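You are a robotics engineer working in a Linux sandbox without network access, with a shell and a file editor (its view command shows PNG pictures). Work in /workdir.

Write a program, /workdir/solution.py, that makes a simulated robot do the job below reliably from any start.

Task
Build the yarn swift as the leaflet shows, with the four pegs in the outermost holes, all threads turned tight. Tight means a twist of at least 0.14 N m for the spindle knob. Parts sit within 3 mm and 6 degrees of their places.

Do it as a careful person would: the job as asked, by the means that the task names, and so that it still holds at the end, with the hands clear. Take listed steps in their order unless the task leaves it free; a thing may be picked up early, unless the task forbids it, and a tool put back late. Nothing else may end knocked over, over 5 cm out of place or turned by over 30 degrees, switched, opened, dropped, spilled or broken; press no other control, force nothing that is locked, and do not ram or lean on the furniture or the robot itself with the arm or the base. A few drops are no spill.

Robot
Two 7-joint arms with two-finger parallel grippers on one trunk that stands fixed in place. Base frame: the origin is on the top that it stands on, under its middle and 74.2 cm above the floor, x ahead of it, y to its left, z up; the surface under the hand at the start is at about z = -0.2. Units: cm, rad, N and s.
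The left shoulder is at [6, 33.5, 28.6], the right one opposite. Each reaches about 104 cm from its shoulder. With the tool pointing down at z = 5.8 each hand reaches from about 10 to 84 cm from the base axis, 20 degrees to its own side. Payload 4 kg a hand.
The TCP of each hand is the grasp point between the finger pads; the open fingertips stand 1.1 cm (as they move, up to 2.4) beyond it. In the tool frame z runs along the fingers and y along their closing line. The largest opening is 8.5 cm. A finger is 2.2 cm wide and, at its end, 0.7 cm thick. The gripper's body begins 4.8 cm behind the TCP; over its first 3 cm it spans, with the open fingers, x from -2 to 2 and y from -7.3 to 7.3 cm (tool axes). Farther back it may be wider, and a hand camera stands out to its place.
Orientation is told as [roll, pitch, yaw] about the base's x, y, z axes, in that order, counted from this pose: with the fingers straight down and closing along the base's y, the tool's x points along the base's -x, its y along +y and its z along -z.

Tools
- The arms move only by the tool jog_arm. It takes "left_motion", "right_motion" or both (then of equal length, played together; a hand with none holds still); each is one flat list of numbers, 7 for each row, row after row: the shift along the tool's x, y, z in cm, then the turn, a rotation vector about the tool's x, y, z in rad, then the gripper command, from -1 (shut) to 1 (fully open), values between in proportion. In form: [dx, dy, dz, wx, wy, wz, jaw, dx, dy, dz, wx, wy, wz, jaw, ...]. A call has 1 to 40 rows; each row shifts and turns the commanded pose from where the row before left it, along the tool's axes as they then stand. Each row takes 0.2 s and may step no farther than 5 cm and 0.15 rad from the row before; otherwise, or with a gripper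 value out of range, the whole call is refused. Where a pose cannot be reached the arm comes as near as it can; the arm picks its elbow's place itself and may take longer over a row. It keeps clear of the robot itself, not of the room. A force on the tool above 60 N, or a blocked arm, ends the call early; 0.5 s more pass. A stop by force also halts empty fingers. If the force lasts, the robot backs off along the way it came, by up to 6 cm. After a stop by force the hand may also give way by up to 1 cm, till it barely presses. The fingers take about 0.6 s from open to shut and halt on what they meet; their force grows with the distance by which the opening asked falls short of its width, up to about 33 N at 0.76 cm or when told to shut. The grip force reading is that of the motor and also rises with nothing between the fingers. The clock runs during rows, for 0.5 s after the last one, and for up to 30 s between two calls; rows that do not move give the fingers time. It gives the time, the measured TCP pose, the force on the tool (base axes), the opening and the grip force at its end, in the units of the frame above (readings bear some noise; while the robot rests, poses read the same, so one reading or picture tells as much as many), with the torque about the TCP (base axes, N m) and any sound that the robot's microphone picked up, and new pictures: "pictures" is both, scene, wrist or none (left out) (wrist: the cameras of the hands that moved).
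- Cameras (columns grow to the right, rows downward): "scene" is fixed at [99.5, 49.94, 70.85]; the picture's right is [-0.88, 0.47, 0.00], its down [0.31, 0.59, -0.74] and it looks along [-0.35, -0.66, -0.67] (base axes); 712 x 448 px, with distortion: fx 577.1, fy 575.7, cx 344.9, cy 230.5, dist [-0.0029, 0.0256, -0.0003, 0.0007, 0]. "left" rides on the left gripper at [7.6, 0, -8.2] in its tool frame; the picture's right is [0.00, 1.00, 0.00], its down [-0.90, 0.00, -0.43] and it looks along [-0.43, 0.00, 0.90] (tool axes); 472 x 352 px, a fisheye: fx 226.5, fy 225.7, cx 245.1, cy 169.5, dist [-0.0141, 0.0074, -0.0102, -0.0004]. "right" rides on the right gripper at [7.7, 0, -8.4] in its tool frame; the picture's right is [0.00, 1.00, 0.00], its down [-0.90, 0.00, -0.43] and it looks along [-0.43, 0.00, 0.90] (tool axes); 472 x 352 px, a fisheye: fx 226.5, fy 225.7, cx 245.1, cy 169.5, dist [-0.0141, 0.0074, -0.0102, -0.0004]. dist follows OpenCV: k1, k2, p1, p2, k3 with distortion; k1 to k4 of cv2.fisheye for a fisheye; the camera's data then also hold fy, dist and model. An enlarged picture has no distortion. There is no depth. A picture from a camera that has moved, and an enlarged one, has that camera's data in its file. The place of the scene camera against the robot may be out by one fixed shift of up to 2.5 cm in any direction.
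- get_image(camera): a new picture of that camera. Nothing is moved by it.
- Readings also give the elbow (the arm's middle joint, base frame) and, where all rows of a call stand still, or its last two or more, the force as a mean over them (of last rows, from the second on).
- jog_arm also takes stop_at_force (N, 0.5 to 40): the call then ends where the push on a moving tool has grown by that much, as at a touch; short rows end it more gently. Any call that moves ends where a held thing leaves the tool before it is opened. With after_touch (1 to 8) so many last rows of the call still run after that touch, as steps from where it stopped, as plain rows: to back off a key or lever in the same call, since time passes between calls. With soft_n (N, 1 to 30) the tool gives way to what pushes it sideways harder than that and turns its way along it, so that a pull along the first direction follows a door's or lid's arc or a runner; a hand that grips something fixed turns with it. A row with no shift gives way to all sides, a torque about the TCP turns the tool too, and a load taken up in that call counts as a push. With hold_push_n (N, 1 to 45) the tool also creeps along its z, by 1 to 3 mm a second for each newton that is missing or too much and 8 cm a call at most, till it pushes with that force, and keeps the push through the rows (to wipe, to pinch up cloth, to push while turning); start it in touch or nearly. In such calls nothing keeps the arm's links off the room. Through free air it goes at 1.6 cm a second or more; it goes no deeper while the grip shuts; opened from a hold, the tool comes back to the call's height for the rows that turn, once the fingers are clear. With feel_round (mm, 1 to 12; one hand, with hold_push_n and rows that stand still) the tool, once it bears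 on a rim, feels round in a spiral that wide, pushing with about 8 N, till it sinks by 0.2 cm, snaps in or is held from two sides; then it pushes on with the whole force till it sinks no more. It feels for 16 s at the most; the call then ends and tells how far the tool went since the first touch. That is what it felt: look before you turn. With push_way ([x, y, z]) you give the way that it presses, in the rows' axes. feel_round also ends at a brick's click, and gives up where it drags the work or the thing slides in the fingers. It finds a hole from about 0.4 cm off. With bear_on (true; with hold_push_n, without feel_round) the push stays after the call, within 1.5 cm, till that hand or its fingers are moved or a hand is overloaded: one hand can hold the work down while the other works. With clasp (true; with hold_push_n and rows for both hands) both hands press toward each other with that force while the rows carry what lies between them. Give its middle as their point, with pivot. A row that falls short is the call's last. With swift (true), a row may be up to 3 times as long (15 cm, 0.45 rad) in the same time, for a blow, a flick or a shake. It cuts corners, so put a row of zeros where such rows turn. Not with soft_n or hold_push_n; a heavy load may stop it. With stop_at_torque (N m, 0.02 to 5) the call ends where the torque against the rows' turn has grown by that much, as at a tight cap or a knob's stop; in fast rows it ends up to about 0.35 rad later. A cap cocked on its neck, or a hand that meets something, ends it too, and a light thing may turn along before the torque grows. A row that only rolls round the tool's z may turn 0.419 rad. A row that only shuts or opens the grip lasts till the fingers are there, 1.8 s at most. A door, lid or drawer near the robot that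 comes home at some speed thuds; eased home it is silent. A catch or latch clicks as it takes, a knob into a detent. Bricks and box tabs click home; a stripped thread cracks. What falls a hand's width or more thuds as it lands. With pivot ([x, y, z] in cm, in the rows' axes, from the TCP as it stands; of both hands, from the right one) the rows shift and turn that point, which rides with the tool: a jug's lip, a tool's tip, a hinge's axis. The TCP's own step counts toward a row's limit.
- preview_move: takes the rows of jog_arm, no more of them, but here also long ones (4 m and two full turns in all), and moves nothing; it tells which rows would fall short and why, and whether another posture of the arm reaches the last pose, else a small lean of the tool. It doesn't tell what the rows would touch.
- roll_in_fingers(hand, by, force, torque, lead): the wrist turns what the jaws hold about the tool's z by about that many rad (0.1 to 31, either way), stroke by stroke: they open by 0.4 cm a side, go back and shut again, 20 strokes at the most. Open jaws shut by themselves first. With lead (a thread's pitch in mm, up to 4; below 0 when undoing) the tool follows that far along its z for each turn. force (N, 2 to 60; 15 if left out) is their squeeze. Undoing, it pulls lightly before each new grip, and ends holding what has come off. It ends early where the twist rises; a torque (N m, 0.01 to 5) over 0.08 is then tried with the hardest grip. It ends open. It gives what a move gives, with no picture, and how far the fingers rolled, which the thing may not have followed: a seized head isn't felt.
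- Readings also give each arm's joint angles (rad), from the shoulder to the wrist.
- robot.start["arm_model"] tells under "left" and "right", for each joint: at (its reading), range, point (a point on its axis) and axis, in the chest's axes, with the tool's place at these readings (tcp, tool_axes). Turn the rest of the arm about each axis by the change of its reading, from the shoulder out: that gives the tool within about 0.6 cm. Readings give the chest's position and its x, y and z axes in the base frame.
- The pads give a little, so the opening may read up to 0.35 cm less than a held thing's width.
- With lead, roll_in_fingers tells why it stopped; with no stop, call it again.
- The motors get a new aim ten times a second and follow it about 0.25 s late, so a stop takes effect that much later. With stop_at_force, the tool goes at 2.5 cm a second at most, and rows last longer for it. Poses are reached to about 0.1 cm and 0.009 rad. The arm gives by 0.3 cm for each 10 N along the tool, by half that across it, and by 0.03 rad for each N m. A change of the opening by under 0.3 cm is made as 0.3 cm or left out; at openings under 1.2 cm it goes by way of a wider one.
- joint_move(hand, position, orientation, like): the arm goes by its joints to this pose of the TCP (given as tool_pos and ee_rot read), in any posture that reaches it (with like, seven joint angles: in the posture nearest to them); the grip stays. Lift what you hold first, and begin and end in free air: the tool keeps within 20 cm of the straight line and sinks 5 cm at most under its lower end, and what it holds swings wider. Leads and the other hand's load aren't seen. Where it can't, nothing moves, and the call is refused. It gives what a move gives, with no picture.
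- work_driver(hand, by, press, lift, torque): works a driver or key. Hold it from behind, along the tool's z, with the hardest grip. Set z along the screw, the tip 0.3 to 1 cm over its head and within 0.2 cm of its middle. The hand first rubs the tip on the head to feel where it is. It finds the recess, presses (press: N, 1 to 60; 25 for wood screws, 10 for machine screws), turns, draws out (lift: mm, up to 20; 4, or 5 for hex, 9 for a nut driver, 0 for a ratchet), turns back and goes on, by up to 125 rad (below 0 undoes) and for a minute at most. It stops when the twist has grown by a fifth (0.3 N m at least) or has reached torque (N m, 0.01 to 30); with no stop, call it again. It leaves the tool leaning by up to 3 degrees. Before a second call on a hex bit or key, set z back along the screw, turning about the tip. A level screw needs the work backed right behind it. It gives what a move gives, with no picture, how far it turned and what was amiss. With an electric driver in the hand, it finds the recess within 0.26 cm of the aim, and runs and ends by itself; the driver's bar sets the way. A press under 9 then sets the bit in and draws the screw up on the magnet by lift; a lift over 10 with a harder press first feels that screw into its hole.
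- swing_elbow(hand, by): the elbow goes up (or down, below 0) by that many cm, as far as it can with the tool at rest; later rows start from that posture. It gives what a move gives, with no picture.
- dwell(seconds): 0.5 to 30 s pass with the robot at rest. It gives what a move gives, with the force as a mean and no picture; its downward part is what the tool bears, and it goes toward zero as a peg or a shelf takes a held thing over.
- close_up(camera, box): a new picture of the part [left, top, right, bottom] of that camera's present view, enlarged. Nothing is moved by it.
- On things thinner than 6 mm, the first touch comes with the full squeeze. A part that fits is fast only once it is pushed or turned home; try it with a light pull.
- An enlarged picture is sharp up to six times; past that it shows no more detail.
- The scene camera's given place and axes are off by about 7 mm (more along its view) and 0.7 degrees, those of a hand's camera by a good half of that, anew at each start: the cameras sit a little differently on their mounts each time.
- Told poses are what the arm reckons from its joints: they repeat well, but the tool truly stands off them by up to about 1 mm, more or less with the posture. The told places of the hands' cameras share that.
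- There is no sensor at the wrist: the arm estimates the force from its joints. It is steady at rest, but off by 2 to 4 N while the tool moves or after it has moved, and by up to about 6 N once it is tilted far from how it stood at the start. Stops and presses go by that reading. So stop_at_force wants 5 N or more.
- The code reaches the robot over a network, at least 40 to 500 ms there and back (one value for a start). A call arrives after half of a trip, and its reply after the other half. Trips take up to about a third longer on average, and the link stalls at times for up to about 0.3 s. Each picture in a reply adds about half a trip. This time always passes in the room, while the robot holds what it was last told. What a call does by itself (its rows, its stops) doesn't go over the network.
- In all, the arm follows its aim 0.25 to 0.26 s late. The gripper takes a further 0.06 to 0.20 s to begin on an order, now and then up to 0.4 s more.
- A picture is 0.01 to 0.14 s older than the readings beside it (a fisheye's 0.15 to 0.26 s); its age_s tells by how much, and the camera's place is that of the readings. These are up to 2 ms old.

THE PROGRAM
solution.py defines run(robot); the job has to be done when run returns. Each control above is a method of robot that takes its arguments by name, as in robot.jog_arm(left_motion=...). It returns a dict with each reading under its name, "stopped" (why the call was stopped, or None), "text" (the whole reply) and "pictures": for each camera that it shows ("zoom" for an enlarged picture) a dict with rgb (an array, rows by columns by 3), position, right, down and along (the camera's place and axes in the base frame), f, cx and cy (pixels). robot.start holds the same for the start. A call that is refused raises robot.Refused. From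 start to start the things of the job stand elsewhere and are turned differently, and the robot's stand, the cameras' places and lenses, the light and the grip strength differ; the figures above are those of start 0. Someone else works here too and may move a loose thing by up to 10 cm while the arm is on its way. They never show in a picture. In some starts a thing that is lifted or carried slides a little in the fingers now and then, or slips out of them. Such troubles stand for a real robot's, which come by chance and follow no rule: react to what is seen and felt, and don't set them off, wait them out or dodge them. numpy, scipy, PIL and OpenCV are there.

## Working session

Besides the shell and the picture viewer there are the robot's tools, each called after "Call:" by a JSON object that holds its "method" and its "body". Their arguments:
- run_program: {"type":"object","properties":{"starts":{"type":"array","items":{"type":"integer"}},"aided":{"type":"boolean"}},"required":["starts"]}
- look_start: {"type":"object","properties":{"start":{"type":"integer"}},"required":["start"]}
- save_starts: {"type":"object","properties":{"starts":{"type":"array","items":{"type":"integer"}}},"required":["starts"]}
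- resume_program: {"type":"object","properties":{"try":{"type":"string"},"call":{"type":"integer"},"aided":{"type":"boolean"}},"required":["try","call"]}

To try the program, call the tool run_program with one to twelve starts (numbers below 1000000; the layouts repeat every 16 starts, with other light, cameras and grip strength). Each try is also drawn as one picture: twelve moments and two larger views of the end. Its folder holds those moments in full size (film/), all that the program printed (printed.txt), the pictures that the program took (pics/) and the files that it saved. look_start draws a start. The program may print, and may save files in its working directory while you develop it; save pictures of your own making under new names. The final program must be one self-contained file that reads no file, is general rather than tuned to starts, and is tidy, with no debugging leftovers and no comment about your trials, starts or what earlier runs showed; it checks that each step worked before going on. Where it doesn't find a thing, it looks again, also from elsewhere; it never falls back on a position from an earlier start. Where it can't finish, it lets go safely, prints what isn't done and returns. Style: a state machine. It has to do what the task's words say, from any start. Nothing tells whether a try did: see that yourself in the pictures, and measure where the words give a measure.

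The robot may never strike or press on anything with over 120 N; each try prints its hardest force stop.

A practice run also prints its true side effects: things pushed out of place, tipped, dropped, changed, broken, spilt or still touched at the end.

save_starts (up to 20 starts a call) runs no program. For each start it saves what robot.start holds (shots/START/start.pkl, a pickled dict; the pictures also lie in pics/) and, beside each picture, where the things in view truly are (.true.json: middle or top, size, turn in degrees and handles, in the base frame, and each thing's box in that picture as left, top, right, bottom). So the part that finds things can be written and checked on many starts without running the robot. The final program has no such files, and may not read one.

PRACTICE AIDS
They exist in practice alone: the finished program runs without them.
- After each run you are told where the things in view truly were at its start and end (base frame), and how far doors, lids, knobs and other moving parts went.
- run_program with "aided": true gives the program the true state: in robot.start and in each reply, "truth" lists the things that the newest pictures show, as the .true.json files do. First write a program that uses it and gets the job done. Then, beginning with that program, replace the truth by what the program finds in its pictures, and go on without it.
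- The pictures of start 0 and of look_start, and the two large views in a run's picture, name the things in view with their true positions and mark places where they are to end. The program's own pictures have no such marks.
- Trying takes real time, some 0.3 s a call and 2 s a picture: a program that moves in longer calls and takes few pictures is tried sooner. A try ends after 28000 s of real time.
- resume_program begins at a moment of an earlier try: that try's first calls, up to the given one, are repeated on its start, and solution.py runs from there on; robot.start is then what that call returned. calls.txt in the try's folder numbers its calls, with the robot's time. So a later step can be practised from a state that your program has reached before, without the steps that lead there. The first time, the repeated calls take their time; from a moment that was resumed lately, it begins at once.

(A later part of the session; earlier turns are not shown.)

```bash
cd /workdir && cat src/e_arm.py src/g_crew.py; cat dev/common.py
```

```text
# ---------------------------------------------------------------- arms

WIDE_OPEN = 8.5
UPPER_ARM, FOREARM, WRIST = 42.1, 31.45, 31.0
REACH = UPPER_ARM + FOREARM - 1.2
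LOWEST_ELBOW = 36.5
FINGER_TINT = (0.06, 0.1)


def split(tool):
    """A tool's attitude as the heading of its camera side and a swing from straight down."""
    lean = swing(-Z, tool[:3, 2])
    return bearing(pose(turn=-lean)[:3, :3] @ tool[:3, 0]), lean


def blend(a, b, share):
    step = inverse(a) @ b
    return a @ pose(share * step[:3, 3], share * rotvec(step))


class Arm:
    """One arm with its gripper and camera.

    `aim` is the commanded pose, `tool` the read one, `load` the held part in the tool's frame.
    """

    def __init__(self, robot, side):
        self.robot, self.side = robot, side
        self.sign = 1 if side == "left" else -1
        start = robot.start
        first_joint, second_joint = start["arm_model"][side]["point"][:2]
        self.shoulder = at_height(first_joint, second_joint[2]) + start["chest position"]
        self.opening, self.fix, self.load, self.cast = WIDE_OPEN, np.eye(4), None, np.zeros(3)
        self.read(start)
        self.aim = self.tool
        self.first_view = self.view_of(start["pictures"][side])
        self.mount = inverse(self.tool) @ self.first_view.told
        fingers = np.vstack([body.core for body in finger_bodies(self.gap)[2:]])
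        self.cast[1:] = self.first_view.colour_at(apply(self.tool, fingers))[1:] - FINGER_TINT

    def read(self, reply):
        reading = lambda name: np.array(reply[f"{self.side}_{name}"])
        turn = Rotation.from_euler("xyz", reading("ee_rot")).as_matrix() @ np.diag([-1, 1, -1])
        self.tool = pose(reading("tool_pos"), turn)
        self.gap, self.moment = float(reading("finger_gap")), reading("moment")
        self.force = reading("force")  # dev
        self.joints, self.elbow = reading("joint angles"), reading("elbow")
        self.roll = -self.sign * self.joints[6]
        return reply

    def twist(self, tool):
        """About the last joint's angle; it is zero with the camera away from the shoulder."""
        wrist = apply(tool, -WRIST * Z) - self.shoulder
        return wrap(split(tool)[0] - bearing(wrist))

    def strain(self, tool, leeway=0.0):
        """How awkward a pose is, with leeway to either side and above; infinite where it is out of reach."""
        wrist = apply(tool, -WRIST * Z) - self.shoulder
        stretch = norm(wrist + np.copysign(leeway, wrist @ tool[:3, 1]) * tool[:3, 1] + 2 * leeway * Z)
        twist, across = abs(self.twist(tool)), -self.sign * tool[1, 3]
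        if norm(wrist) < 28 + leeway / 2 or stretch > REACH or twist > 2.4 or across > 32:
            return np.inf
        elbow = self.highest_elbow(tool)
        bend = norm(swing(self.shoulder + wrist - elbow, tool[:3, 2]))
        if bend > 1.95 or elbow[2] < LOWEST_ELBOW:
            return np.inf
        excess = np.maximum([stretch - 66, 0.4 - bend, across - 15, LOWEST_ELBOW + 8 - elbow[2]], 0)
        return 0.1 * twist ** 2 + excess @ (excess[0] / 30, 3, 0.05, excess[3] / 6)

    def highest_elbow(self, tool):
        wrist = apply(tool, -WRIST * Z) - self.shoulder
        cosine = (UPPER_ARM ** 2 + wrist @ wrist - FOREARM ** 2) / (2 * UPPER_ARM * norm(wrist))
        slope = np.arcsin(unit(wrist)[2]) + np.arccos(min(cosine, 1))
        return self.shoulder + UPPER_ARM * (np.cos(slope) * compass(bearing(wrist)) + np.sin(slope) * Z)

    def route(self, start, goals, step=4.5):
        """Poses a row apart that lead through the goals, without winding the wrist over its stop."""
        poses, twist = [start], self.twist(start)
        if start is self.aim:
            twist = self.roll + wrap(twist - self.roll)
        for goal in goals:
            origin = poses[-1]
            (heading, lean), (last_heading, last_lean) = split(origin), split(goal)
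            turn = self.twist(goal) - twist
            twist += turn
            turn += wrap(last_heading - heading - turn)
            shift = goal[:3, 3] - origin[:3, 3]
            rows = int(max(norm(shift) / step, np.hypot(turn, norm(last_lean - lean)) / 0.14)) + 1
            while True:
                leg = [pose(origin[:3, 3] + k * shift, lean + k * (last_lean - lean))
                       @ tool_pose((0, 0, 0), heading + k * turn) for k in np.linspace(0, 1, rows + 1)]
                if max(norm(rotvec(inverse(a) @ b)) for a, b in zip(leg, leg[1:])) < 0.149:
                    break
                rows += 1
            poses += leg[1:]
        return poses[1:]

    def move(self, *goals, step=4.5, opening=None, rest=0, **options):
        """Go through the goals. Returns why the robot stopped early, or None."""
        poses = self.route(self.aim, goals, step)
        poses += [poses[-1] if poses else self.aim] * rest
        return self.follow(poses or [self.aim], opening, **options)

    def go(self, *goals, **options):
        """A move that has to arrive."""
        stopped = self.move(*goals, rest=1, **options)
        if stopped:
            raise Setback(stopped)

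    def follow(self, poses, opening=None, **options):
        if opening is not None:
            self.opening = np.clip(opening, 0, WIDE_OPEN)
        for first in range(0, len(poses), 40):
            path = [self.aim] + poses[first:first + 40]
            steps = [inverse(a) @ b for a, b in zip(path, path[1:])]
            rows = [[*s[:3, 3], *rotvec(s), 2 * self.opening / WIDE_OPEN - 1] for s in steps]
            motion = {f"{self.side}_motion": np.round(rows, 6).ravel().tolist()}
            stopped = self.read(self.robot.jog_arm(**motion, **options))["stopped"]
            if stopped:
                self.aim = self.tool
                return stopped
            short = norm((path[-1] - self.tool)[:3, 3])
            self.aim = blend(path[-1], self.tool, 0.3 if short < 0.5 else 1.0)
            if short > 1.5:
                return "the arm fell short"
        return None

    def screw(self, axis, by, pace, **options):
        """Turn clockwise about an upright axis by `pace` a row. Bearing down keeps the work from turning along."""
        angles = np.r_[0, 0, np.arange(0, by, pace)]
        self.move(*[turn_about(axis, -angle * Z) @ self.aim for angle in angles], rest=1, hold_push_n=13, **options)

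    def steady_torque(self):
        self.read(self.robot.dwell(seconds=1.0))
        self.aim = self.tool
        return self.moment[2]

    def cruise(self, poses):
        """A long move in free air. A low elbow is raised on the way, to keep it off the leaflet."""
        legs = 1 if self.highest_elbow(poses[-1])[2] > LOWEST_ELBOW + 18 else len(poses) // 9 + 1
        for leg in np.array_split(poses, legs):
            self.go(*leg)
            room = self.highest_elbow(self.tool)[2] - self.elbow[2]
            if self.elbow[2] - room < LOWEST_ELBOW + 10 and room > 1.2:
                self.read(self.robot.swing_elbow(hand=self.side, by=float(room)))
                note("elbow", self.side, round(room, 1), self.elbow, self.highest_elbow(self.tool), (self.tool - self.aim)[:3, 3])  # dev

    def untangle(self):
        """Bring a shoulder that has turned over back to its usual posture, high in free air."""
        if self.joints[1] > 0.05 and abs(self.joints[2]) < 1.3:
            return
        self.go(shifted(self.aim, max(0, 33 - self.aim[2, 3]) * Z))
        self.read(self.robot.joint_move(hand=self.side, position=[50, 30 * self.sign, 33], orientation=[0, 0, np.pi],
                                        like=[0, 0.4, 0, 1.4, 0, 1.3, 0]))
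        self.aim = self.tool

    def hull(self):
        """Points all over the hand, opened wide if it is empty, and all over its load as it may sag."""
        points = list(hand_skin(round(self.gap)))
        if not self.load:
            return np.vstack([*points, *hand_skin(WIDE_OPEN)])
        skin, up = self.load.skin, self.tool[2, :3]
        return np.vstack([*points, skin, skin - np.outer(0.5 + 0.2 * norm(np.cross(skin, up)), up)])

    def view_of(self, picture):
        return View(picture, self.fix, self.tool, self.gap, self.load, self.cast)

    def look(self):
        return self.view_of(self.robot.get_image(camera=self.side)["pictures"][self.side])

    def close_up(self, points, margin):
        """An enlarged picture that takes in the points and a margin (cm) round them."""
        eye = self.tool @ self.mount @ self.fix
        points = np.reshape(points, (-1, 3))
        pixels, _ = self.first_view.project(apply(self.first_view.pose @ inverse(eye), points))
        size = np.array(self.first_view.rgb.shape[1::-1])
        rim = margin * self.first_view.focal[0] / norm(points - eye[:3, 3]).min()
        half = np.clip(np.ptp(pixels, axis=0).max() / 2 + rim, 40, 140)
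        middle = np.clip((pixels.min(0) + pixels.max(0)) / 2, half, size - half)
        box = np.r_[middle - half, middle + half].astype(int).tolist()
        return self.view_of(self.robot.close_up(camera=self.side, box=box)["pictures"]["zoom"])

    def viewpoint(self, point, distance, twist, lean):
        """A tool pose from which the camera looks at the point, drawn in until it is in reach."""
        tool = tool_pose(point, bearing(point - self.shoulder) + twist, lean)
        tool = shifted(tool, point - apply(tool @ self.mount, distance * Z))
        for _ in range(40):
            wrist = apply(tool, -WRIST * Z) - self.shoulder
            if norm(wrist) < REACH - 3:
                break
            tool = shifted(tool, -compass(bearing(wrist)))
        return tool

    def rest_pose(self):
        return tool_pose(self.shoulder + (40, 17 * self.sign, 7), -0.6 * self.sign)


# ---------------------------------------------------------------- moving and looking about

SURE = 0.3
CALIBRATION_VIEWS = ((-1.9, 0.4, 28, 12), (-1.0, -0.15, 23, 18), (0.0, 0.35, 23, 18),
                     (1.0, -0.15, 23, 18), (1.9, 0.4, 28, 26))


class Crew:
    """Both arms at the bench. One works while the other waits aside."""

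    def __init__(self, robot):
        self.arms = Arm(robot, "left"), Arm(robot, "right")
        self.active, self.bench = self.arms[1], None

    def survey(self):
        """Find the board and calibrate the cameras on it. Returns the views taken."""
        views = [arm.first_view for arm in self.arms]
        for arm in self.arms:
            arm.untangle()
            arm.go(shifted(arm.aim, max(0, 28 - arm.aim[2, 3]) * Z), tool_pose((50, 26 * arm.sign, 33), 0, 0.15))
            views.append(arm.look())
        board, _ = find_board(views, 0.5, 0.4)
        heights = []
        for number, arm in enumerate(self.arms):
            other = self.arms[1 - number]
            other.go(shifted(other.aim, max(0, 28 - other.aim[2, 3]) * Z), other.rest_pose())
            taken, along = [], X * np.sign(board.pose[1, 0]) * arm.sign
            for twist, lean, distance, offset in CALIBRATION_VIEWS:
                tool = arm.viewpoint(apply(board.pose, offset * along), distance, twist * arm.sign, lean)
                arm.go(shifted(tool, max(0, 16 - tool[2, 3]) * Z))
                taken.append(arm.look())
            arm.fix, height = calibrate(taken, board)
            for view in views[number:4:2]:
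                view.pose = view.told @ arm.fix
            views += taken
            heights.append(height)
        self.bench = Bench(*find_board(views, np.mean(heights), 0.0))
        return views

    def travel(self, arm, goal):
        """Take a hand and its load to a pose, over whatever is in the way."""
        if arm is not self.active:
            self.travel(self.active, self.active.rest_pose())
            self.active = arm
        relief, hull = self.bench.relief(), arm.hull()
        step, margin = (2.0, 1.2) if arm.load else (3.0, 2.0)
        path = [arm.aim] + arm.route(arm.aim, [goal], step)
        straight = np.array([tool[2, 3] for tool in path])
        needed = straight + [relief.lift(apply(tool, hull), margin, 0.8 * margin) for tool in path]
        needed = np.maximum(needed, straight.min() if arm.load else straight)
        needed[[0, -1]] = np.maximum(needed, straight)[[0, -1]]
        apart = np.abs(np.subtract.outer(*[np.arange(len(path))] * 2))
        rises = np.max(needed - step * np.maximum(apart - 1, 0), axis=1) - straight
        path = [shifted(tool, rise * Z) for tool, rise in zip(path, rises)]
        if not arm.load and arm.opening < WIDE_OPEN:
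            arm.go(path.pop(0))
            arm.opening = WIDE_OPEN
        arm.cruise([*path, goal])

    def vantage(self, point, distance):
        """The arm and pose that suit a look at a point from above. A hand with a load does its own looking."""
        relief, options = self.bench.relief(), []
        hulls = {arm: arm.hull() for arm in ([self.active] if self.active.load else self.arms)}
        for arm, twist, lean in product(hulls, np.linspace(-2, 2, 9), (0.1, 0.35, 0.6)):
            tool = arm.viewpoint(point, distance, twist, lean)
            ends = [tool @ pose(side * Y) for side in (-5, 5)]
            rise = max(0, *[relief.lift(apply(end, hulls[arm]), 2.0, 1.6) for end in ends])
            tool = shifted(tool, rise * Z)
            slant = norm(unit((tool @ arm.mount)[:3, 3] - point)[:2])
            effort = 0.15 * abs(twist - arm.roll) + 0.6 * (arm is not self.active)
            strain = max(arm.strain(shifted(end, rise * Z)) for end in ends)
            options.append((min(strain, 99) + 5 * slant ** 2 + rise / 5 + effort, arm, tool))
        return min(options, key=lambda option: option[0])[1:]

    def overlook(self, point):
        arm, tool = self.vantage(point, 27)
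        self.travel(arm, tool)
        return arm.look()

    def close_ups(self, body):
        """Two enlarged pictures of a body from above."""
        arm, tool = self.vantage(body.middle, 17 + 0.45 * body.shape.half.max())
        views = []
        for side in (-5, 5):
            self.travel(arm, tool @ pose(side * Y))
            views.append(arm.close_up(body.skin, 2.0))
        return views

    def lookouts(self):
        board = self.bench.board
        return [apply(board.pose, board.shape.half * (x, y * np.sign(board.pose[0, 1]), 0))
                for y in (0.6, -0.4) for x in (-0.7, -0.25, 0.2, 0.65)]

    def candidates(self, name, views):
        """Where the views seem to show a part, anywhere on or near the board."""
        bench, kind = self.bench, kind_of(name)
        found = sightings(kind, bench.kit[kind], views, bench.ground(name, bench.board.place, 52, 28), bench.around(name))
        return [guess for guess in found if guess.support > 0.75 * SURE and not bench.is_rack(name, guess)][:3]

    def inspect(self, name, guess):
        """A part as measured in close-ups of where it is thought to be."""
        kind, reach, others = kind_of(name), guess.shape.half.max() + 5, self.bench.around(name)
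        for _ in range(2):
            views = self.close_ups(guess)
            found = [measure(kind, guess, views, others, (0.5,))]
            if name in PEGS and found[0].support < SURE:
                found = [likeliest(measure(kind, body, views, others, (0.5,)) for body in leanings(guess))]
            found += sightings(kind, guess.shape, views, self.bench.ground(name, guess.middle, reach, reach), others, 2)[:2]
            if name == "knob":
                found = [right_way_round(body, views, guess) for body in found]
            if isinstance(guess.shape, Bar):
                found = [right_side_up(body, views, others) for body in found]
            found = [measure(kind, body, views, others, (0.3, 0.15)) for body in found]
            body = likeliest(cross_checked(body, views, others) for body in found)
            note("inspect", name, guess.middle, round(guess.support, 2), "->", body.middle, round(tilt(body.pose), 2), round(body.support, 2))  # dev
            in_full_view, guess = norm((body.middle - guess.middle)[:2]) < 1.8, body
            if in_full_view or body.support < 0.6 * SURE:
                break
        return body

    def guesses(self, name, views):
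        """Where a part may be: where it was last or the views show it, then wherever new looks show it."""
        lookouts, tried = self.lookouts(), []
        for guess in self.candidates(name, views)[:1] if views else [self.bench.parts[name]]:
            yield guess
            lookouts = [guess.middle] + sorted(lookouts, key=lambda point: norm(point - guess.middle))
        views = []
        for lookout in lookouts:
            views.append(self.overlook(lookout))
            for guess in self.candidates(name, views):
                if all(norm(guess.middle - place) > 2 for place in tried):
                    tried.append(guess.middle)
                    yield guess

    def locate(self, name, views=(), thorough=False):
        """Find a part. Unless one find leaves no doubt, the best of all counts. Returns whether there was any."""
        found = []
        for guess in self.guesses(name, views):
            body = self.inspect(name, guess)
            if self.bench.is_rack(name, body):
                continue
            as_expected = norm(body.middle - guess.middle) < 0.3
            if body.support > (0.8 if as_expected else 1.3) * SURE and not thorough:
                found = [body]
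                break
            if body.support > SURE:
                found.append(body)
        if found:
            self.bench.parts[name] = self.bench.settled(likeliest(found))
        return bool(found)

    def motion(self, names, views):
        """These parts of the swift as one body, whose pose is how the views show it to have moved."""
        bench = self.bench
        body, others, axis = bench.joined(names), bench.without(*names), pose(bench.axis)
        yaws = np.linspace(-0.72, 0.72, 17) if len(names) > 1 else np.linspace(-1.53, 1.53, 35)
        best = likeliest(fit(body.at(turn_about(axis[:3, 3], yaw * Z)), views, (0.6, 0.6, 0.2), 0.05 * Z, others, axis)
                         for yaw in yaws)
        best = fit(best, views, 0.2, 0.02 * Z, others, best.pose @ axis)
        note("swift", names[0], apply(best.pose, axis[:3, 3]), round(np.degrees(rotvec(best.pose)[2]), 1), round(best.support, 2))  # dev
        return best

    def locate_swift(self):
        """Measure where the swift stands, and how its feet and its arms are turned."""
        bench = self.bench
        stand = [name for name in bench.fitted if name not in bench.cross]
        for _ in range(3):
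            views, seen = self.close_ups(bench.joined(stand + bench.cross[:2])), False
            for names in filter(None, (bench.cross, stand)):
                found = self.motion([name for name in names if name not in PEGS], views)
                if found.support > (0.55 if seen else 0.85) * SURE:
                    bench.displace(names, turn_about(bench.axis, rotvec(found.pose)))
                if found.support > 0.85 * SURE:
                    bench.displace(bench.fitted, pose(at_height(apply(found.pose, bench.axis) - bench.axis, 0)))
                    seen = True
            if seen:
                return
            topmost = (["base"] + bench.cross[:2])[-1]
            before = bench.parts[topmost]
            if not self.locate(topmost):
                break
            shift, bench.parts[topmost] = bench.parts[topmost].place - before.place, before
            bench.displace(bench.fitted, pose(at_height(shift, 0)))
        raise Setback("the swift can't be made out")


import glob,pickle,sys,time,json
import numpy as np
sys.path.insert(0,'/workdir')
np.set_printoptions(precision=3,suppress=True,linewidth=170)
for f in sorted(glob.glob('/workdir/src/*.py')):
    exec(compile(open(f).read(),f,'exec'),globals())
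from mont import mont
from tr import truth
from PIL import Image
def rpose(r,h): return pose(r[h+'_tool_pos'],Rotation.from_euler('xyz',r[h+'_ee_rot']).as_matrix()@np.diag([-1.,1,-1]))
def u8(x): return np.clip(x,0,255).astype(np.uint8)
def things(t): return t['things'] if isinstance(t,dict) else t
def load(run,fix=None):
    """views of a logged run"""
    start,log=pickle.load(open(glob.glob(f'/workdir/runs/{run}')[0]+'/log.pkl','rb'))
    out=[];last=start;tr=start.get('truth')
    for i,(name,kw,r,tag) in enumerate([('start',{},start,'start')]+log):
        if 'left_tool_pos' in r: last=r
        tr=r.get('truth',tr)
        for k,p in r.get('pictures',{}).items():
            h=kw['camera'] if k=='zoom' else k
            if h=='scene': continue
            v=View(p,fix[h] if fix else np.eye(4),rpose(last,h),last[h+'_finger_gap']); v.side=h; v.tag=tag; v.truth=tr and things(tr); v.call=i
            out.append(v)
    return out
def tboard(T):
    b=[t for t in T if 'project' in t['name']][0]; z=[t for t in T if t['name']=='swift base'][0]['foot_top_z'][0]
    return pose(at_height(b['centre'],z),Z*np.radians(b['yaw'])),b['size'][0]/82
def draw(v,bodies,others=(),k=1,crop=None):
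    im=cv2.resize(u8(v.rgb),None,fx=k,fy=k,interpolation=cv2.INTER_CUBIC); allp=[]
    for b in bodies:
        p,_=edges_in_sight(b,v,[o for o in list(others)+list(bodies) if o is not b])
        for q in v.project(p)[0]:
            q=((q+.5)*k-.5).round().astype(int); allp.append(q); im[max(q[1]-1,0):q[1]+1,max(q[0]-1,0):q[0]+1]=(0,255,0)
    if crop and allp:
        c=np.clip(np.mean(allp,0).astype(int),crop//2,np.array(im.shape[1::-1])-crop//2); im=im[c[1]-crop//2:c[1]+crop//2,c[0]-crop//2:c[0]+crop//2]
    return im
NAMES={'swift base':'base','cross foot':'cross foot','spacer bush':'bush','dark swift arm':'dark arm','pale swift arm':'pale arm','nylon collar':'collar','spindle knob':'knob','yarn peg':'peg'}
def tbody(t,K):
    sh=K[NAMES[t['name']]]; return Body(sh,pose(np.array(t['centre'])-sh.middle*(4.6 if 'base' in t['name'] else 1),Z*np.radians(t['yaw'])))
def calibrated(run,st):
    V=load(run); B,s=tboard(truth(st)); K=kit(s); fix={}
    for h in('left','right'): fix[h],z=calibrate([v for v in V if v.side==h and v.tag=='survey'],Body(K['board'],B))
    return load(run,fix),B,s
def note(*w): print(*w)
def surveyed(run):
    fix,B,s=pickle.load(open('/workdir/dev/cal.pkl','rb'))[run]
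    return load(run,fix),B,s
def mosaic(V,frame,hx,hy,step=.1):
    pts=grid(frame,hx,hy,step); acc=0;w=1e-9
    for v in V:
        im,ok=v.from_above(pts); k=(ok*v.merit(pts)**6)[...,None]; acc=acc+k*im; w=w+k
    return u8(acc/w)[::-1]
def ran(run):
    fix,B,s=pickle.load(open(glob.glob(f'/workdir/runs/{run}')[0]+'/cal.pkl','rb'))
    return load(run,fix),B,s
def calls(run,a=0,b=None):
    start,log=pickle.load(open(glob.glob(f'/workdir/runs/{run}')[0]+'/log.pkl','rb'))
    for i,(n,kw,r,tag) in list(enumerate(log,1))[a:b]:
        if 'time_s' not in r or n in('close_up','get_image'): continue
        h=kw.get('hand') or ('left' if 'left_motion' in kw else 'right' if 'right_motion' in kw else h)
        print(i,n[:4],h[0],len(kw.get(h+'_motion',[]))//7,r['time_s'],r[h+'_tool_pos'],r[h+'_finger_gap'],r[h+'_force'],np.round(r[h+'_joint angles'],1),(r['stopped'] or '')[:50],tag if isinstance(tag,str) else '')
def rlog(run): return pickle.load(open(glob.glob(f'/workdir/runs/{run}')[0]+'/log.pkl','rb'))[1]
def tdict(r): return {NAMES[t['name']]:t for t in things(r.get('truth') or []) if t['name'] in NAMES}
sys.path.insert(0,'/workdir/dev')
from snap import Replay
@lru_cache(1)
def _log(run): d='/workdir/runs/'+run; return pickle.load(open(d+'/log.pkl','rb')),pickle.load(open(d+'/snap.pkl','rb'))
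def steps(run,word): return [i for i,(t,_) in _log(run)[1].items() if t.startswith(word)]
def job_at(run,i):
    """the job as it was before the step that began at call i, and that step's views"""
    (start,log),S=_log(run); tag,s=S[i]; j=Job(Replay(start,log,i)); b=j.bench=j.crew.bench=Bench(Body(kit(s['scale'])['board'],s['board']),s['scale'])
    b.parts={n:Body(b.kit[kind_of(n)],p) for n,p in s['parts'].items()}; b.fitted=list(s['fitted']); A={a.side:a for a in j.crew.arms}
    for h in A: vars(A[h]).update(s['arms'][h])
    j.crew.active=A[s['active']]; j.name,j.goal,j.drift=s['name'],s['goal'],s.get('drift',pose())
    if s['plan']: j.plan=Plan(**dict(s['plan'],arm=A[s['plan']['arm']]))
    if s['load'] is not None: j.arm.load=Body(b.kit[kind_of(j.name)],s['load']); b.parts.pop(j.name,None)
    V=[]; end=min([k for k in S if k>i]+[len(log)]); last=start
    for k,(n,kw,r,_) in enumerate(log[:end]):
        if 'left_tool_pos' in r: last=r
        if k>=i and n in('close_up','get_image'):
            h=kw['camera']; v=View(list(r['pictures'].values())[0],A[h].fix,rpose(last,h),last[h+'_finger_gap'],A[h].load,A[h].cast); v.truth=things(r.get('truth') or []); v.side=h; V.append(v)
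    return j,V
def sheet(ims,cols,size=None,f='/workdir/v/a.png'):
    ims=[cv2.resize(i,(size,size),interpolation=cv2.INTER_AREA) for i in ims] if size else list(ims); ims+=[ims[0]*0]*(-len(ims)%cols)
    Image.fromarray(np.vstack([np.hstack(ims[i:i+cols]) for i in range(0,len(ims),cols)])).save(f)
def changes(run,a=0,b=None,tol=.5):
    last={}
    for i,(n,kw,r,tag) in list(enumerate(rlog(run),1))[:b]:
        out=[]
        for t in things(r.get('truth') or []):
            k=t['name']; 
            if 'peg' in k: continue
            v=np.r_[t['centre'],t['yaw']/10,t['tilt']/10] if 'yaw' in t else np.array(t['centre'])
            if k not in last or norm(v-last[k])>tol:
                if k in last: out.append(f"{k} {t['centre']} y{t.get('yaw')} t{t.get('tilt')}")
                last[k]=v
        if out and i>=a: print(i,tag,r.get('time_s'),*out)
def marked(x,v,oth,half=330,k=2):
    im=cv2.resize(u8(v.rgb),None,fx=k,fy=k,interpolation=cv2.INTER_CUBIC); e=edge_evidence(x,v,oth,.15)
    if e is None: return im[:2*half,:2*half]
    p,ac,pc,off,st=e; m=(st*np.exp(-.5*off**2/(.017**2+(.6/pc[:,None])**2))).max(1); P=(v.project(p)[0]+.5)*k-.5
    for q,w in zip(P,m): cv2.circle(im,tuple(q.round().astype(int)),2,(int(255*(1-w)),int(255*w),255*int(w<.3)),-1)
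    c=np.clip(P.mean(0).astype(int),half,np.array(im.shape[1::-1])-half); return im[c[1]-half:c[1]+half,c[0]-half:c[0]+half]
```

```bash
cd /workdir && cat src/h_job.py
```

```text
# ---------------------------------------------------------------- the job

MOST_TRIES = 14
SNUG, TIGHT = 0.12, 0.22
WRIST_RANGE = 2.3


def way_out(tool):
    """The most upward direction in which the fingers can leave a part."""
    return unit(Z - tool[2, 1] * tool[:3, 1])


class Job:
    """The state machine. Each state does one step, checks it and returns the next state.

    `name` is the part in work and `goal` the pose that it is to end in. `drift` is the motion
    from there to where the hand's camera sees that pose.
    """

    def __init__(self, robot):
        self.robot, self.crew, self.tries = robot, Crew(robot), Counter()
        self.name, self.views, self.put_off = "board", [], set()
        self.bench = self.plan = self.goal = self.drift = None

    def run(self):
        state = self.survey
        while state and self.tries[self.name] < MOST_TRIES:
            try:
                self.robot.tag = f"{state.__name__} {self.name}"; note("==", len(self.robot.log), self.robot.tag); _S[len(self.robot.log)] = self.robot.tag, snapshot(self)  # dev
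                state = state()
            except (Setback, self.robot.Refused) as trouble:
                print(f"{self.name}: {trouble}")
                note("SETBACK", trouble)  # dev
                self.tries[self.name] += 1
                state = self.recover
        if state:
            self.give_up()

    # ---- states

    def survey(self):
        self.views = self.crew.survey()
        self.bench = self.crew.bench
        for peg, place in zip(PEGS, self.bench.rack_places()):
            self.bench.parts[peg] = Body(self.bench.kit["peg"], place)
        return self.take_stock

    def take_stock(self):
        self.views += [self.crew.overlook(point) for point in self.crew.lookouts()[:3]]
        for self.name in ("pale arm", "dark arm", "base", "cross foot", "collar", "bush", "knob"):
            if self.name not in self.bench.parts and not self.crew.locate(self.name, self.views):
                raise Setback("it is nowhere in sight")
        self.views = []
        return self.choose

    def choose(self):
        """Find the next part of the leaflet, or one that lies in its way."""
        self.crew.locate_swift()
        if not self.left_to_do():
            return self.review
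        due = min(self.due(), key=lambda name: (name in self.put_off, self.tries[name] // 6))
        self.name = next((name for name in self.bench.in_the_way(due) if self.tries[name] < MOST_TRIES / 3), due)
        found = self.crew.locate(self.name, thorough=self.tries[self.name] % 5 == 4)
        return self.devise if found else self.uncover

    def uncover(self):
        """A part that can't be seen may lie under the cross."""
        self.tries[self.name] += 1
        self.plan = cheapest(plan_turn(self.crew.arms, self.bench, angle) for angle in (0.5, -0.5))
        if not self.plan:
            raise Setback("it is nowhere in sight")
        return self.turn_cross

    def devise(self):
        """Plan the part's move. A peg that can't be gripped waits until the others have cleared the rack."""
        arms, name, due = self.crew.arms, self.name, self.due()
        state = self.arrange(self.reach, lambda bench: plan_for(arms, bench, name, name in due), self.bench.turn_home())
        if not state and name in PEGS and set(due) - self.put_off - {name}:
            self.put_off.add(name)
            return self.choose
        state = state or self.arrange(self.drag, lambda bench: plan_drag(arms, bench, name))
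        if not state:
            raise Setback("it can't be gripped where it is")
        return state

    def turn_cross(self):
        plan, axis = self.plan, self.bench.axis
        arm, turn = plan.arm, rotvec(plan.put @ inverse(plan.pick))
        self.hover()
        self.descend()
        arm.move(opening=0)
        arm.go(*[turn_about(axis, share * turn) @ plan.pick for share in np.linspace(0, 1, 20)], stop_at_force=10)
        arm.move(opening=plan.opening)
        self.bench.displace(self.bench.cross, turn_about(axis, turn))
        self.tries[self.name] += 1
        return self.choose

    def drag(self):
        arm, way = self.plan.arm, (self.plan.put - self.plan.pick)[:3, 3]
        self.hover()
        self.descend()
        if arm.move(shifted(arm.aim, -1.2 * Z), step=0.1, stop_at_force=5):
            note("drag", (arm.tool - self.plan.pick)[:3, 3], arm.force, way)  # dev
            arm.move(shifted(arm.aim, way), step=0.2, rest=1, hold_push_n=6)
        note("dragged", (arm.tool - self.plan.pick)[:3, 3], arm.force)  # dev
        arm.go(shifted(arm.aim, 2 * Z), step=0.4)
        self.tries[self.name] += 1
        return self.choose

    def reach(self):
        """Bring the open hand over the part, and see that it still lies there."""
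        plan, body = self.plan, self.bench.parts[self.name]
        self.hover()
        turn = 0.3 / body.shape.half.max() * (isinstance(body.shape, Bar) or tilt(body.pose) > 0.2)
        seen = fit(body, [self.arm.look()], (0.4, 0.4, 0), turn * Z, self.bench.without(self.name), pose(body.middle))
        note("reach", seen.middle - body.middle, round(seen.support, 2))  # dev
        if seen.support < 0.8 * SURE or norm(seen.middle - body.middle) > 0.5:
            raise Setback("it is no longer where it was")
        plan.pick = seen.pose @ inverse(body.pose) @ plan.pick
        self.bench.parts[self.name] = seen
        return self.grip

    def grip(self):
        arm, plan, body = self.arm, self.plan, self.bench.parts[self.name]
        self.descend()
        arm.move(opening=0)
        arm.load = self.bench.parts.pop(self.name).at(inverse(plan.pick) @ body.pose)
        self.goal, self.drift = plan.put @ arm.load.pose, pose()
        self.feel_load()
        off_goal = at_height((body.pose - self.goal)[:3, 3], 0)
        if self.name == "knob" and plan.final and norm(off_goal) < 0.5:
            self.drift = pose(off_goal)
            return self.screw_on
        arm.go(shifted(arm.aim, (0.6 - body.shape.bottom) * way_out(plan.pick)), step=0.5)
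        self.feel_load()
        return self.align if plan.final else self.hand_over if overturned(body) else self.lay_down

    def hand_over(self):
        """Pass an overturned bar to the other hand, which then has it the right way up."""
        giver, taker = sorted(self.crew.arms, key=lambda arm: arm is not self.arm)
        self.crew.travel(giver, self.plan.put)
        self.feel_load()
        giver.load = self.load_in([giver.close_up(apply(giver.tool, 5 * X), 8.0)])
        shape, back = giver.load.shape, pose(-8 * Z)
        held = max((self.held.pose @ turn for turn in symmetries(self.name, shape)), key=lambda frame: frame[0, 0])
        grip = held @ second_grip(shape)
        if not (taker.move(grip @ back, rest=1) or taker.move(grip, step=0.5, rest=2, stop_at_force=10)):
            taker.move(opening=0)
        note("taken", taker.gap, (taker.tool - grip)[:3, 3], giver.joints, taker.joints, giver.force, taker.force)  # dev
        taken = abs(taker.gap - grip_width(shape)) < 0.45
        if taken:
            giver.load, taker.load, self.crew.active = None, Body(shape, inverse(second_grip(shape))), taker
        free = giver if taken else taker
        free.move(opening=WIDE_OPEN)
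        free.go(free.aim @ back, free.rest_pose())
        self.tries[self.name] += 1
        if taken:
            self.plan.final = self.name in self.due()
            return self.replan
        self.goal = self.plan.pick @ giver.load.pose
        return self.lay_down

    def lay_down(self):
        arm = self.arm
        self.crew.travel(arm, self.over(2.0))
        arm.load = self.load_in([arm.close_up(self.held.middle, 8.0)])
        arm.go(self.over(2.0))
        arm.move(self.over(0.0), step=0.25, stop_at_force=6)
        self.let_go()
        self.tries[self.name] += 1
        return self.choose

    def align(self):
        """Measure the held part and its seat in the same pictures, taken from either side."""
        arm, views, since_slide = self.arm, [], 0
        near_side = np.copysign(SIDESTEP, (inverse(self.over(0.0)) @ arm.aim)[1, 3])
        for side in (near_side, -near_side):
            self.crew.travel(arm, self.over(self.clearance() + 1.1) @ pose(side * Y))
            self.feel_load()
            # A peg's head is so near the camera that framing it with a margin would undo the enlargement.
            waist = apply(self.held.pose, 0.55 * arm.load.shape.top * Z)
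            views.append(arm.close_up([self.mouth(), self.held.place, waist], 3.0))
            seen = self.load_in(views[-1:])
            if norm(seen.place - arm.load.place) > 0.5:
                arm.load, since_slide = seen, len(views) - 1
        arm.load, self.drift = self.load_in(views[since_slide:]), self.drift_in(views)
        if arm.strain(self.over(self.clearance())) == np.inf:
            raise Setback("it has slid too far in the fingers")
        return self.enter

    def enter(self):
        """Start the part on the spindle or in its hole, and see that nothing was pushed aside by that."""
        arm, before = self.arm, self.arm.load
        touch = self.clearance() - before.shape.half[2] * (isinstance(before.shape, Bar) and before.shape.notch < 0)
        arm.go(self.over(self.clearance() + 1.0), step=2.0)
        arm.go(self.over(touch + 0.5), step=1.0)
        arm.move(self.over(touch - 0.9), step=0.15, stop_at_force=6)
        self.feel_load()
        depth = touch - self.height()
        note("enter depth", round(depth, 2), (arm.tool - self.over(0))[:2, 3], arm.force)  # dev
        if self.name == "knob":
            return self.screw_on if depth > 0.2 else self.lift_off
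        views = [arm.close_up([self.mouth(), self.held.middle], 4.0)]
        seen = self.load_in(views)
        depth -= norm(seen.place - before.place)
        if self.name in PEGS:
            host = self.bench.host(self.name, self.goal).at(self.drift)
            depth += (fit(host, views, (0.1, 0.1, 0.6), 0, self.bench.without(*ARMS)).place - host.place)[2]
        note("net depth", round(depth, 2))  # dev
        if depth > 0.45:
            return self.lower
        arm.load = seen
        return self.lift_off

    def lower(self):
        for _ in range(2):
            self.arm.move(self.over(0.0 if self.name in PEGS else -0.15), step=0.25, stop_at_force=7)
            self.feel_load()
            note("lower", (self.arm.tool - self.over(0))[:3, 3], self.arm.force)  # dev
            if self.height() < 0.6:
                self.let_go()
                return self.check
        return self.lift_off

    def lift_off(self):
        """The part didn't go on: take it off for another try."""
        self.arm.go(shifted(self.arm.aim, (self.clearance() + 1.2 - self.height()) * Z), step=0.8)
        if self.tries[self.name] % 3 == 2:
            raise Setback("it doesn't go on in this grip")
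        self.tries[self.name] += 1
        return self.align

    def screw_on(self):
        """Turn the knob down stroke by stroke, until it has twice stood up to a twist."""
        arm, axis, torque = self.arm, self.mouth(), 0.0
        place, wound_up = at_height(axis, self.over(0.0)[2, 3]), bearing(axis - arm.shoulder) + WRIST_RANGE
        self.bench.parts["knob"], arm.load = arm.load.at(self.goal), None
        for _ in range(40):
            snug = torque > SNUG
            if not snug:
                arm.screw(axis, arm.twist(arm.aim) + WRIST_RANGE, 0.135, stop_at_torque=0.19)
            arm.screw(axis, 0.13, 0.04)
            # The torque reading has an offset, which shows once the fingers are open.
            torque = arm.steady_torque()
            note("stroke", round(arm.twist(arm.aim), 2), round(arm.roll, 2), arm.tool[:3, 3] - place, arm.gap)  # dev
            arm.move(opening=self.plan.opening)
            torque -= arm.steady_torque()
            note("torque", round(torque, 2))  # dev
            if snug and torque > TIGHT:
                self.crew.locate_swift()
                self.goal = self.bench.parts["knob"].pose = self.bench.seats("knob")[0]
                return self.check
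            # While the wrist has room the pads go back into the same flutes, else it winds back.
            room = arm.twist(arm.aim) + WRIST_RANGE + 0.7 * (torque > SNUG)
            grip = tool_pose(place, split(arm.aim)[0] if room > 0.3 else wound_up)
            # Bearing down has left the commanded pose too low, so that is set right at a height.
            arm.move(shifted(arm.aim, 1.2 * Z), shifted(grip, 1.2 * Z), rest=1)
            arm.aim = arm.tool
            arm.go(grip)
            arm.move(opening=0)
            if arm.gap < grip_width(self.bench.kit["knob"]) - 0.6:
                raise Setback("it is no longer on the spindle")
        raise Setback("it doesn't get tight")

    def check(self):
        """See that the part sits in its place."""
        bench, name, body = self.bench, self.name, self.bench.parts[self.name]
        views = self.crew.close_ups(body)
        seen = seat = body.at(self.host_in(views).pose @ self.goal)
        for doubt in (0.7, 0.15):
            seen = fit(seen, views, (0.05, 0.05, doubt), 0.03 * doubt * Z, bench.without(name))
        note("check", seen.middle - seat.middle, round(colour_match(kind_of(name), seen, views), 2), round(seen.support, 2))  # dev
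        if seen.support * colour_match(kind_of(name), seen, views) < 0.7 * SURE:
            raise Setback("it isn't in its place")
        if not seat.place[2] - 0.5 < seen.place[2] < max(seat.place[2], body.place[2]) + 0.3:
            bench.parts[name] = seen
            raise Setback("it doesn't sit right")
        bench.fitted.append(name)
        return self.choose

    def recover(self):
        """Take stock of the hand after a setback."""
        arm = self.arm
        if arm.load and self.holding():
            return self.replan
        if arm.load:
            over_seat = self.plan.final and norm((self.held.pose - self.goal)[:2, 3]) < 0.6
            if not over_seat:
                self.goal = shifted(self.held.pose, (self.bench.board.place[2] - self.held.skin[:, 2].min()) * Z)
            self.let_go()
            return self.check if over_seat and self.name != "knob" else self.choose
        if arm.opening == 0:
            arm.move(opening=self.plan.opening)
        arm.untangle()
        return self.survey if not self.bench else self.take_stock if self.views else self.choose

    def replan(self):
        """Find a new way for a part that is still held: to its place or, for a new grip, aside."""
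        arm, bench, name = self.arm, self.bench, self.name
        self.crew.locate_swift()
        persist = self.plan.final and self.tries[name] % 3 > 0
        for final in (True,) * persist + (False,) + (True,) * self.plan.final:
            for goal in bench.seats(name) if final else bench.lay_bys(name):
                ends = [goal @ turn for turn in symmetries(name, arm.load.shape)]
                _, best, opening = best_stance(arm, [shifted(end, 0.25 * Z) for end in ends], inverse(arm.load.pose),
                                               bench.relief(), self.width, leeway(final))
                if best is not None:
                    self.goal, self.drift, self.plan.final, self.plan.opening = ends[best], pose(), final, opening
                    return self.align if final else self.lay_down
        return self.set_down

    def set_down(self):
        """Put the part on whatever is under it."""
        self.arm.move(shifted(self.arm.aim, -20 * Z), step=0.5, stop_at_force=6)
        self.goal = self.held.pose
        self.let_go()
        return self.choose

    def review(self):
        """See that the cross stands as in the leaflet, and that all pegs are still in it."""
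        bench = self.bench
        self.name, self.plan = "cross", plan_turn(self.crew.arms, bench, bench.turn_home())
        if self.plan and self.tries[self.name] < 2:
            return self.turn_cross
        for name in PEGS:
            seat = bench.parts[name]
            seen = measure("peg", seat, self.crew.close_ups(seat), bench.around(name), (0.5, 0.15))
            if seen.support < 0.7 * SURE or norm(seen.middle - seat.middle) > 1.5:
                bench.fitted.remove(name)
                raise Setback(f"{name} has come out")
        return self.finish

    def finish(self):
        self.crew.travel(self.arm, self.arm.rest_pose())
        print("The swift is built.")
        return None

    def give_up(self):
        """Say what is left, put down what is held and take the hand away."""
        arm, troubles = self.arm, suppress(Setback, self.robot.Refused)
        print("Not done: " + ", ".join(self.left_to_do() or ["the last check"]))
        with troubles:
            if arm.load and self.holding():
                self.plan.final = False
                self.replan()()
        with troubles:
            if arm.load and self.holding():
                self.set_down()
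            arm.move(opening=max(arm.opening, arm.gap + 1.5))
            arm.move(shifted(arm.aim, max(0, 26 - arm.aim[2, 3]) * Z))

    # ---- what the states share

    @property
    def arm(self):
        return self.crew.active

    @property
    def held(self):
        """The held part in the base frame."""
        return self.arm.load.at(self.arm.tool @ self.arm.load.pose)

    @property
    def width(self):
        """The held part's width between the pads."""
        return grip_width(self.arm.load.shape, self.arm.load.pose[1, :3])

    def left_to_do(self):
        return [name for name in (*STACK, *PEGS) if not self.bench or name not in self.bench.fitted]

    def due(self):
        """The parts that may be fitted next: the pegs go in any order."""
        names = self.left_to_do()
        return names if names[0] in PEGS else names[:1]

    def arrange(self, state, planner, *best_turn):
        """Plan for a state. Returns it, or the turning of the cross if that has to come first, or None."""
        for angle in (*best_turn, 0, 0.4, -0.4, 0.8, -0.8, 0.6, -0.6, 1.0, -1.0):
            turn = plan_turn(self.crew.arms, self.bench, angle)
            move = (turn or angle == 0) and planner(self.bench.with_cross_turned(angle))
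            if move:
                self.plan = turn or move
                note("plan", self.name, round(angle, 2), self.plan.arm.side, self.plan.final, round(self.plan.cost, 1), self.plan.pick[:3, 3], self.plan.put[:3, 3])  # dev
                return self.turn_cross if turn else state
        return None

    def hover(self):
        """Bring the open hand over the plan's first pose."""
        plan = self.plan
        hand = np.vstack([*hand_skin(WIDE_OPEN), *hand_skin(plan.opening)])
        rise = self.bench.relief().lift(apply(plan.pick, hand), 2.0, 1.6)
        self.crew.travel(plan.arm, shifted(plan.pick, rise * way_out(plan.pick)))

    def descend(self):
        arm, pick, up = self.arm, self.plan.pick, way_out(self.plan.pick)
        arm.go(shifted(pick, (arm.aim - pick)[:3, 3] @ up * up), opening=self.plan.opening)
        arm.move(pick, step=0.5, rest=3, stop_at_force=10)
        if norm((arm.tool - pick)[:3, 3]) > 0.4:
            raise Setback("the fingers didn't get down to it")

    def over(self, height):
        """The tool's pose with the held part that high over its goal."""
        return shifted(self.drift @ self.goal @ inverse(self.arm.load.pose), height * Z)

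    def height(self):
        return (self.arm.tool - self.over(0.0))[2, 3]

    def mouth(self):
        """Where the part has to go on or in: the spindle's tip, or the top of a peg's hole."""
        tip = apply(self.bench.parts["base"].pose, self.bench.kit["spindle"].top * Z)
        return apply(self.drift, self.goal[:3, 3] if self.name in PEGS else tip)

    def clearance(self):
        """How high over its goal the held part is clear of that."""
        return self.mouth()[2] - self.arm.load.at(self.drift @ self.goal).skin[:, 2].min()

    def holding(self):
        return -0.45 < self.arm.gap - self.width < 0.9

    def feel_load(self):
        if not self.holding():
            raise Setback("it isn't in the fingers")

    def let_go(self):
        self.arm.move(opening=max(self.plan.opening, self.arm.gap + 0.7, 2 * self.arm.load.shape.half[1] + 0.5))
        self.bench.parts[self.name], self.arm.load = self.arm.load.at(self.goal), None

    def load_in(self, views):
        """The held part as the views show it. It can slide along the pads and turn between them."""
        before, views = self.arm.load, [view.in_hand() for view in views]
        down = unit(0.05 * Z - self.arm.tool[2, :3] * (1, 0, 1))
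        fingers, pinch = finger_bodies(self.width + 0.06), pose(1.5 * Z, swing(Z, down))

        def settle(start, sideways, downward):
            load = fit(start, views, (sideways, 0.1, downward), (0.01, downward / 4, 0.01), fingers, pinch)
            return fit(load, views, (0.15, 0.1, 0.15), (0.01, 0.04, 0.01), fingers, pinch)

        def credit(load):
            change = norm(load.middle - before.middle) + 2 * norm(rotvec(load.pose @ inverse(before.pose)))
            return load.support / (1 + 0.3 * min(change, 1))

        found = [settle(before, *doubts) for doubts in ((0.15, 0.15), (0.02, 0.6), (0.6, 0.6))]
        if likeliest(found).support < SURE:
            found += [settle(before.at(pinch @ pose((x, 0, z), turn * Y) @ inverse(pinch) @ before.pose), 0.4, 0.4)
                      for x, z, turn in product((-1, 0, 1), (0, 1), (-0.4, -0.2, 0, 0.2, 0.4))]
        load = max(found, key=credit)
        note("load", load.place - before.place, rotvec(load.pose @ inverse(before.pose)), round(load.support, 2))  # dev
        return load if load.support > 0.7 * SURE else before

    def host_in(self, views):
        """What the part goes onto, as one body whose pose is how the views show it to have moved."""
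        host, about = self.bench.host(self.name, self.goal), pose(self.mouth())
        others = [body for body in self.bench.without() if body not in host.shape.bodies]
        for doubt in (0.5, 0.15):
            host = fit(host, views, (doubt, doubt, 0.2), doubt / 15 * Z, others, host.pose @ about)
        note("host", apply(host.pose, about[:3, 3]) - about[:3, 3], rotvec(host.pose), round(host.support, 2))  # dev
        if host.support < 0.7 * SURE:
            raise Setback("its seat isn't where it was")
        return host

    def drift_in(self, views):
        """How far the views show the goal to be from where it was thought to be."""
        bench, host = self.bench, self.host_in(views)
        if self.name in PEGS:
            return host.pose
        spindle = Body(bench.kit["spindle"], host.pose @ bench.parts["base"].pose)
        axis = fit(spindle, views, 0.06, 0, [host]).place
        note("tip", axis - spindle.place)  # dev
        drift = shifted(host.pose, axis - spindle.place)
        if self.name != "pale arm":
            return drift
        dark = fit(bench.joined(["dark arm"]).at(drift), views, 0.15, 0.03 * Z, about=pose(axis))
        note("dark", rotvec(dark.pose @ inverse(drift)), round(dark.support, 2))  # dev
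        if dark.support < 0.8 * SURE:
            raise Setback("the dark arm has turned")
        return turn_about(axis, rotvec(dark.pose @ inverse(drift))) @ drift


def run(robot):
    Job(robot).run()
```

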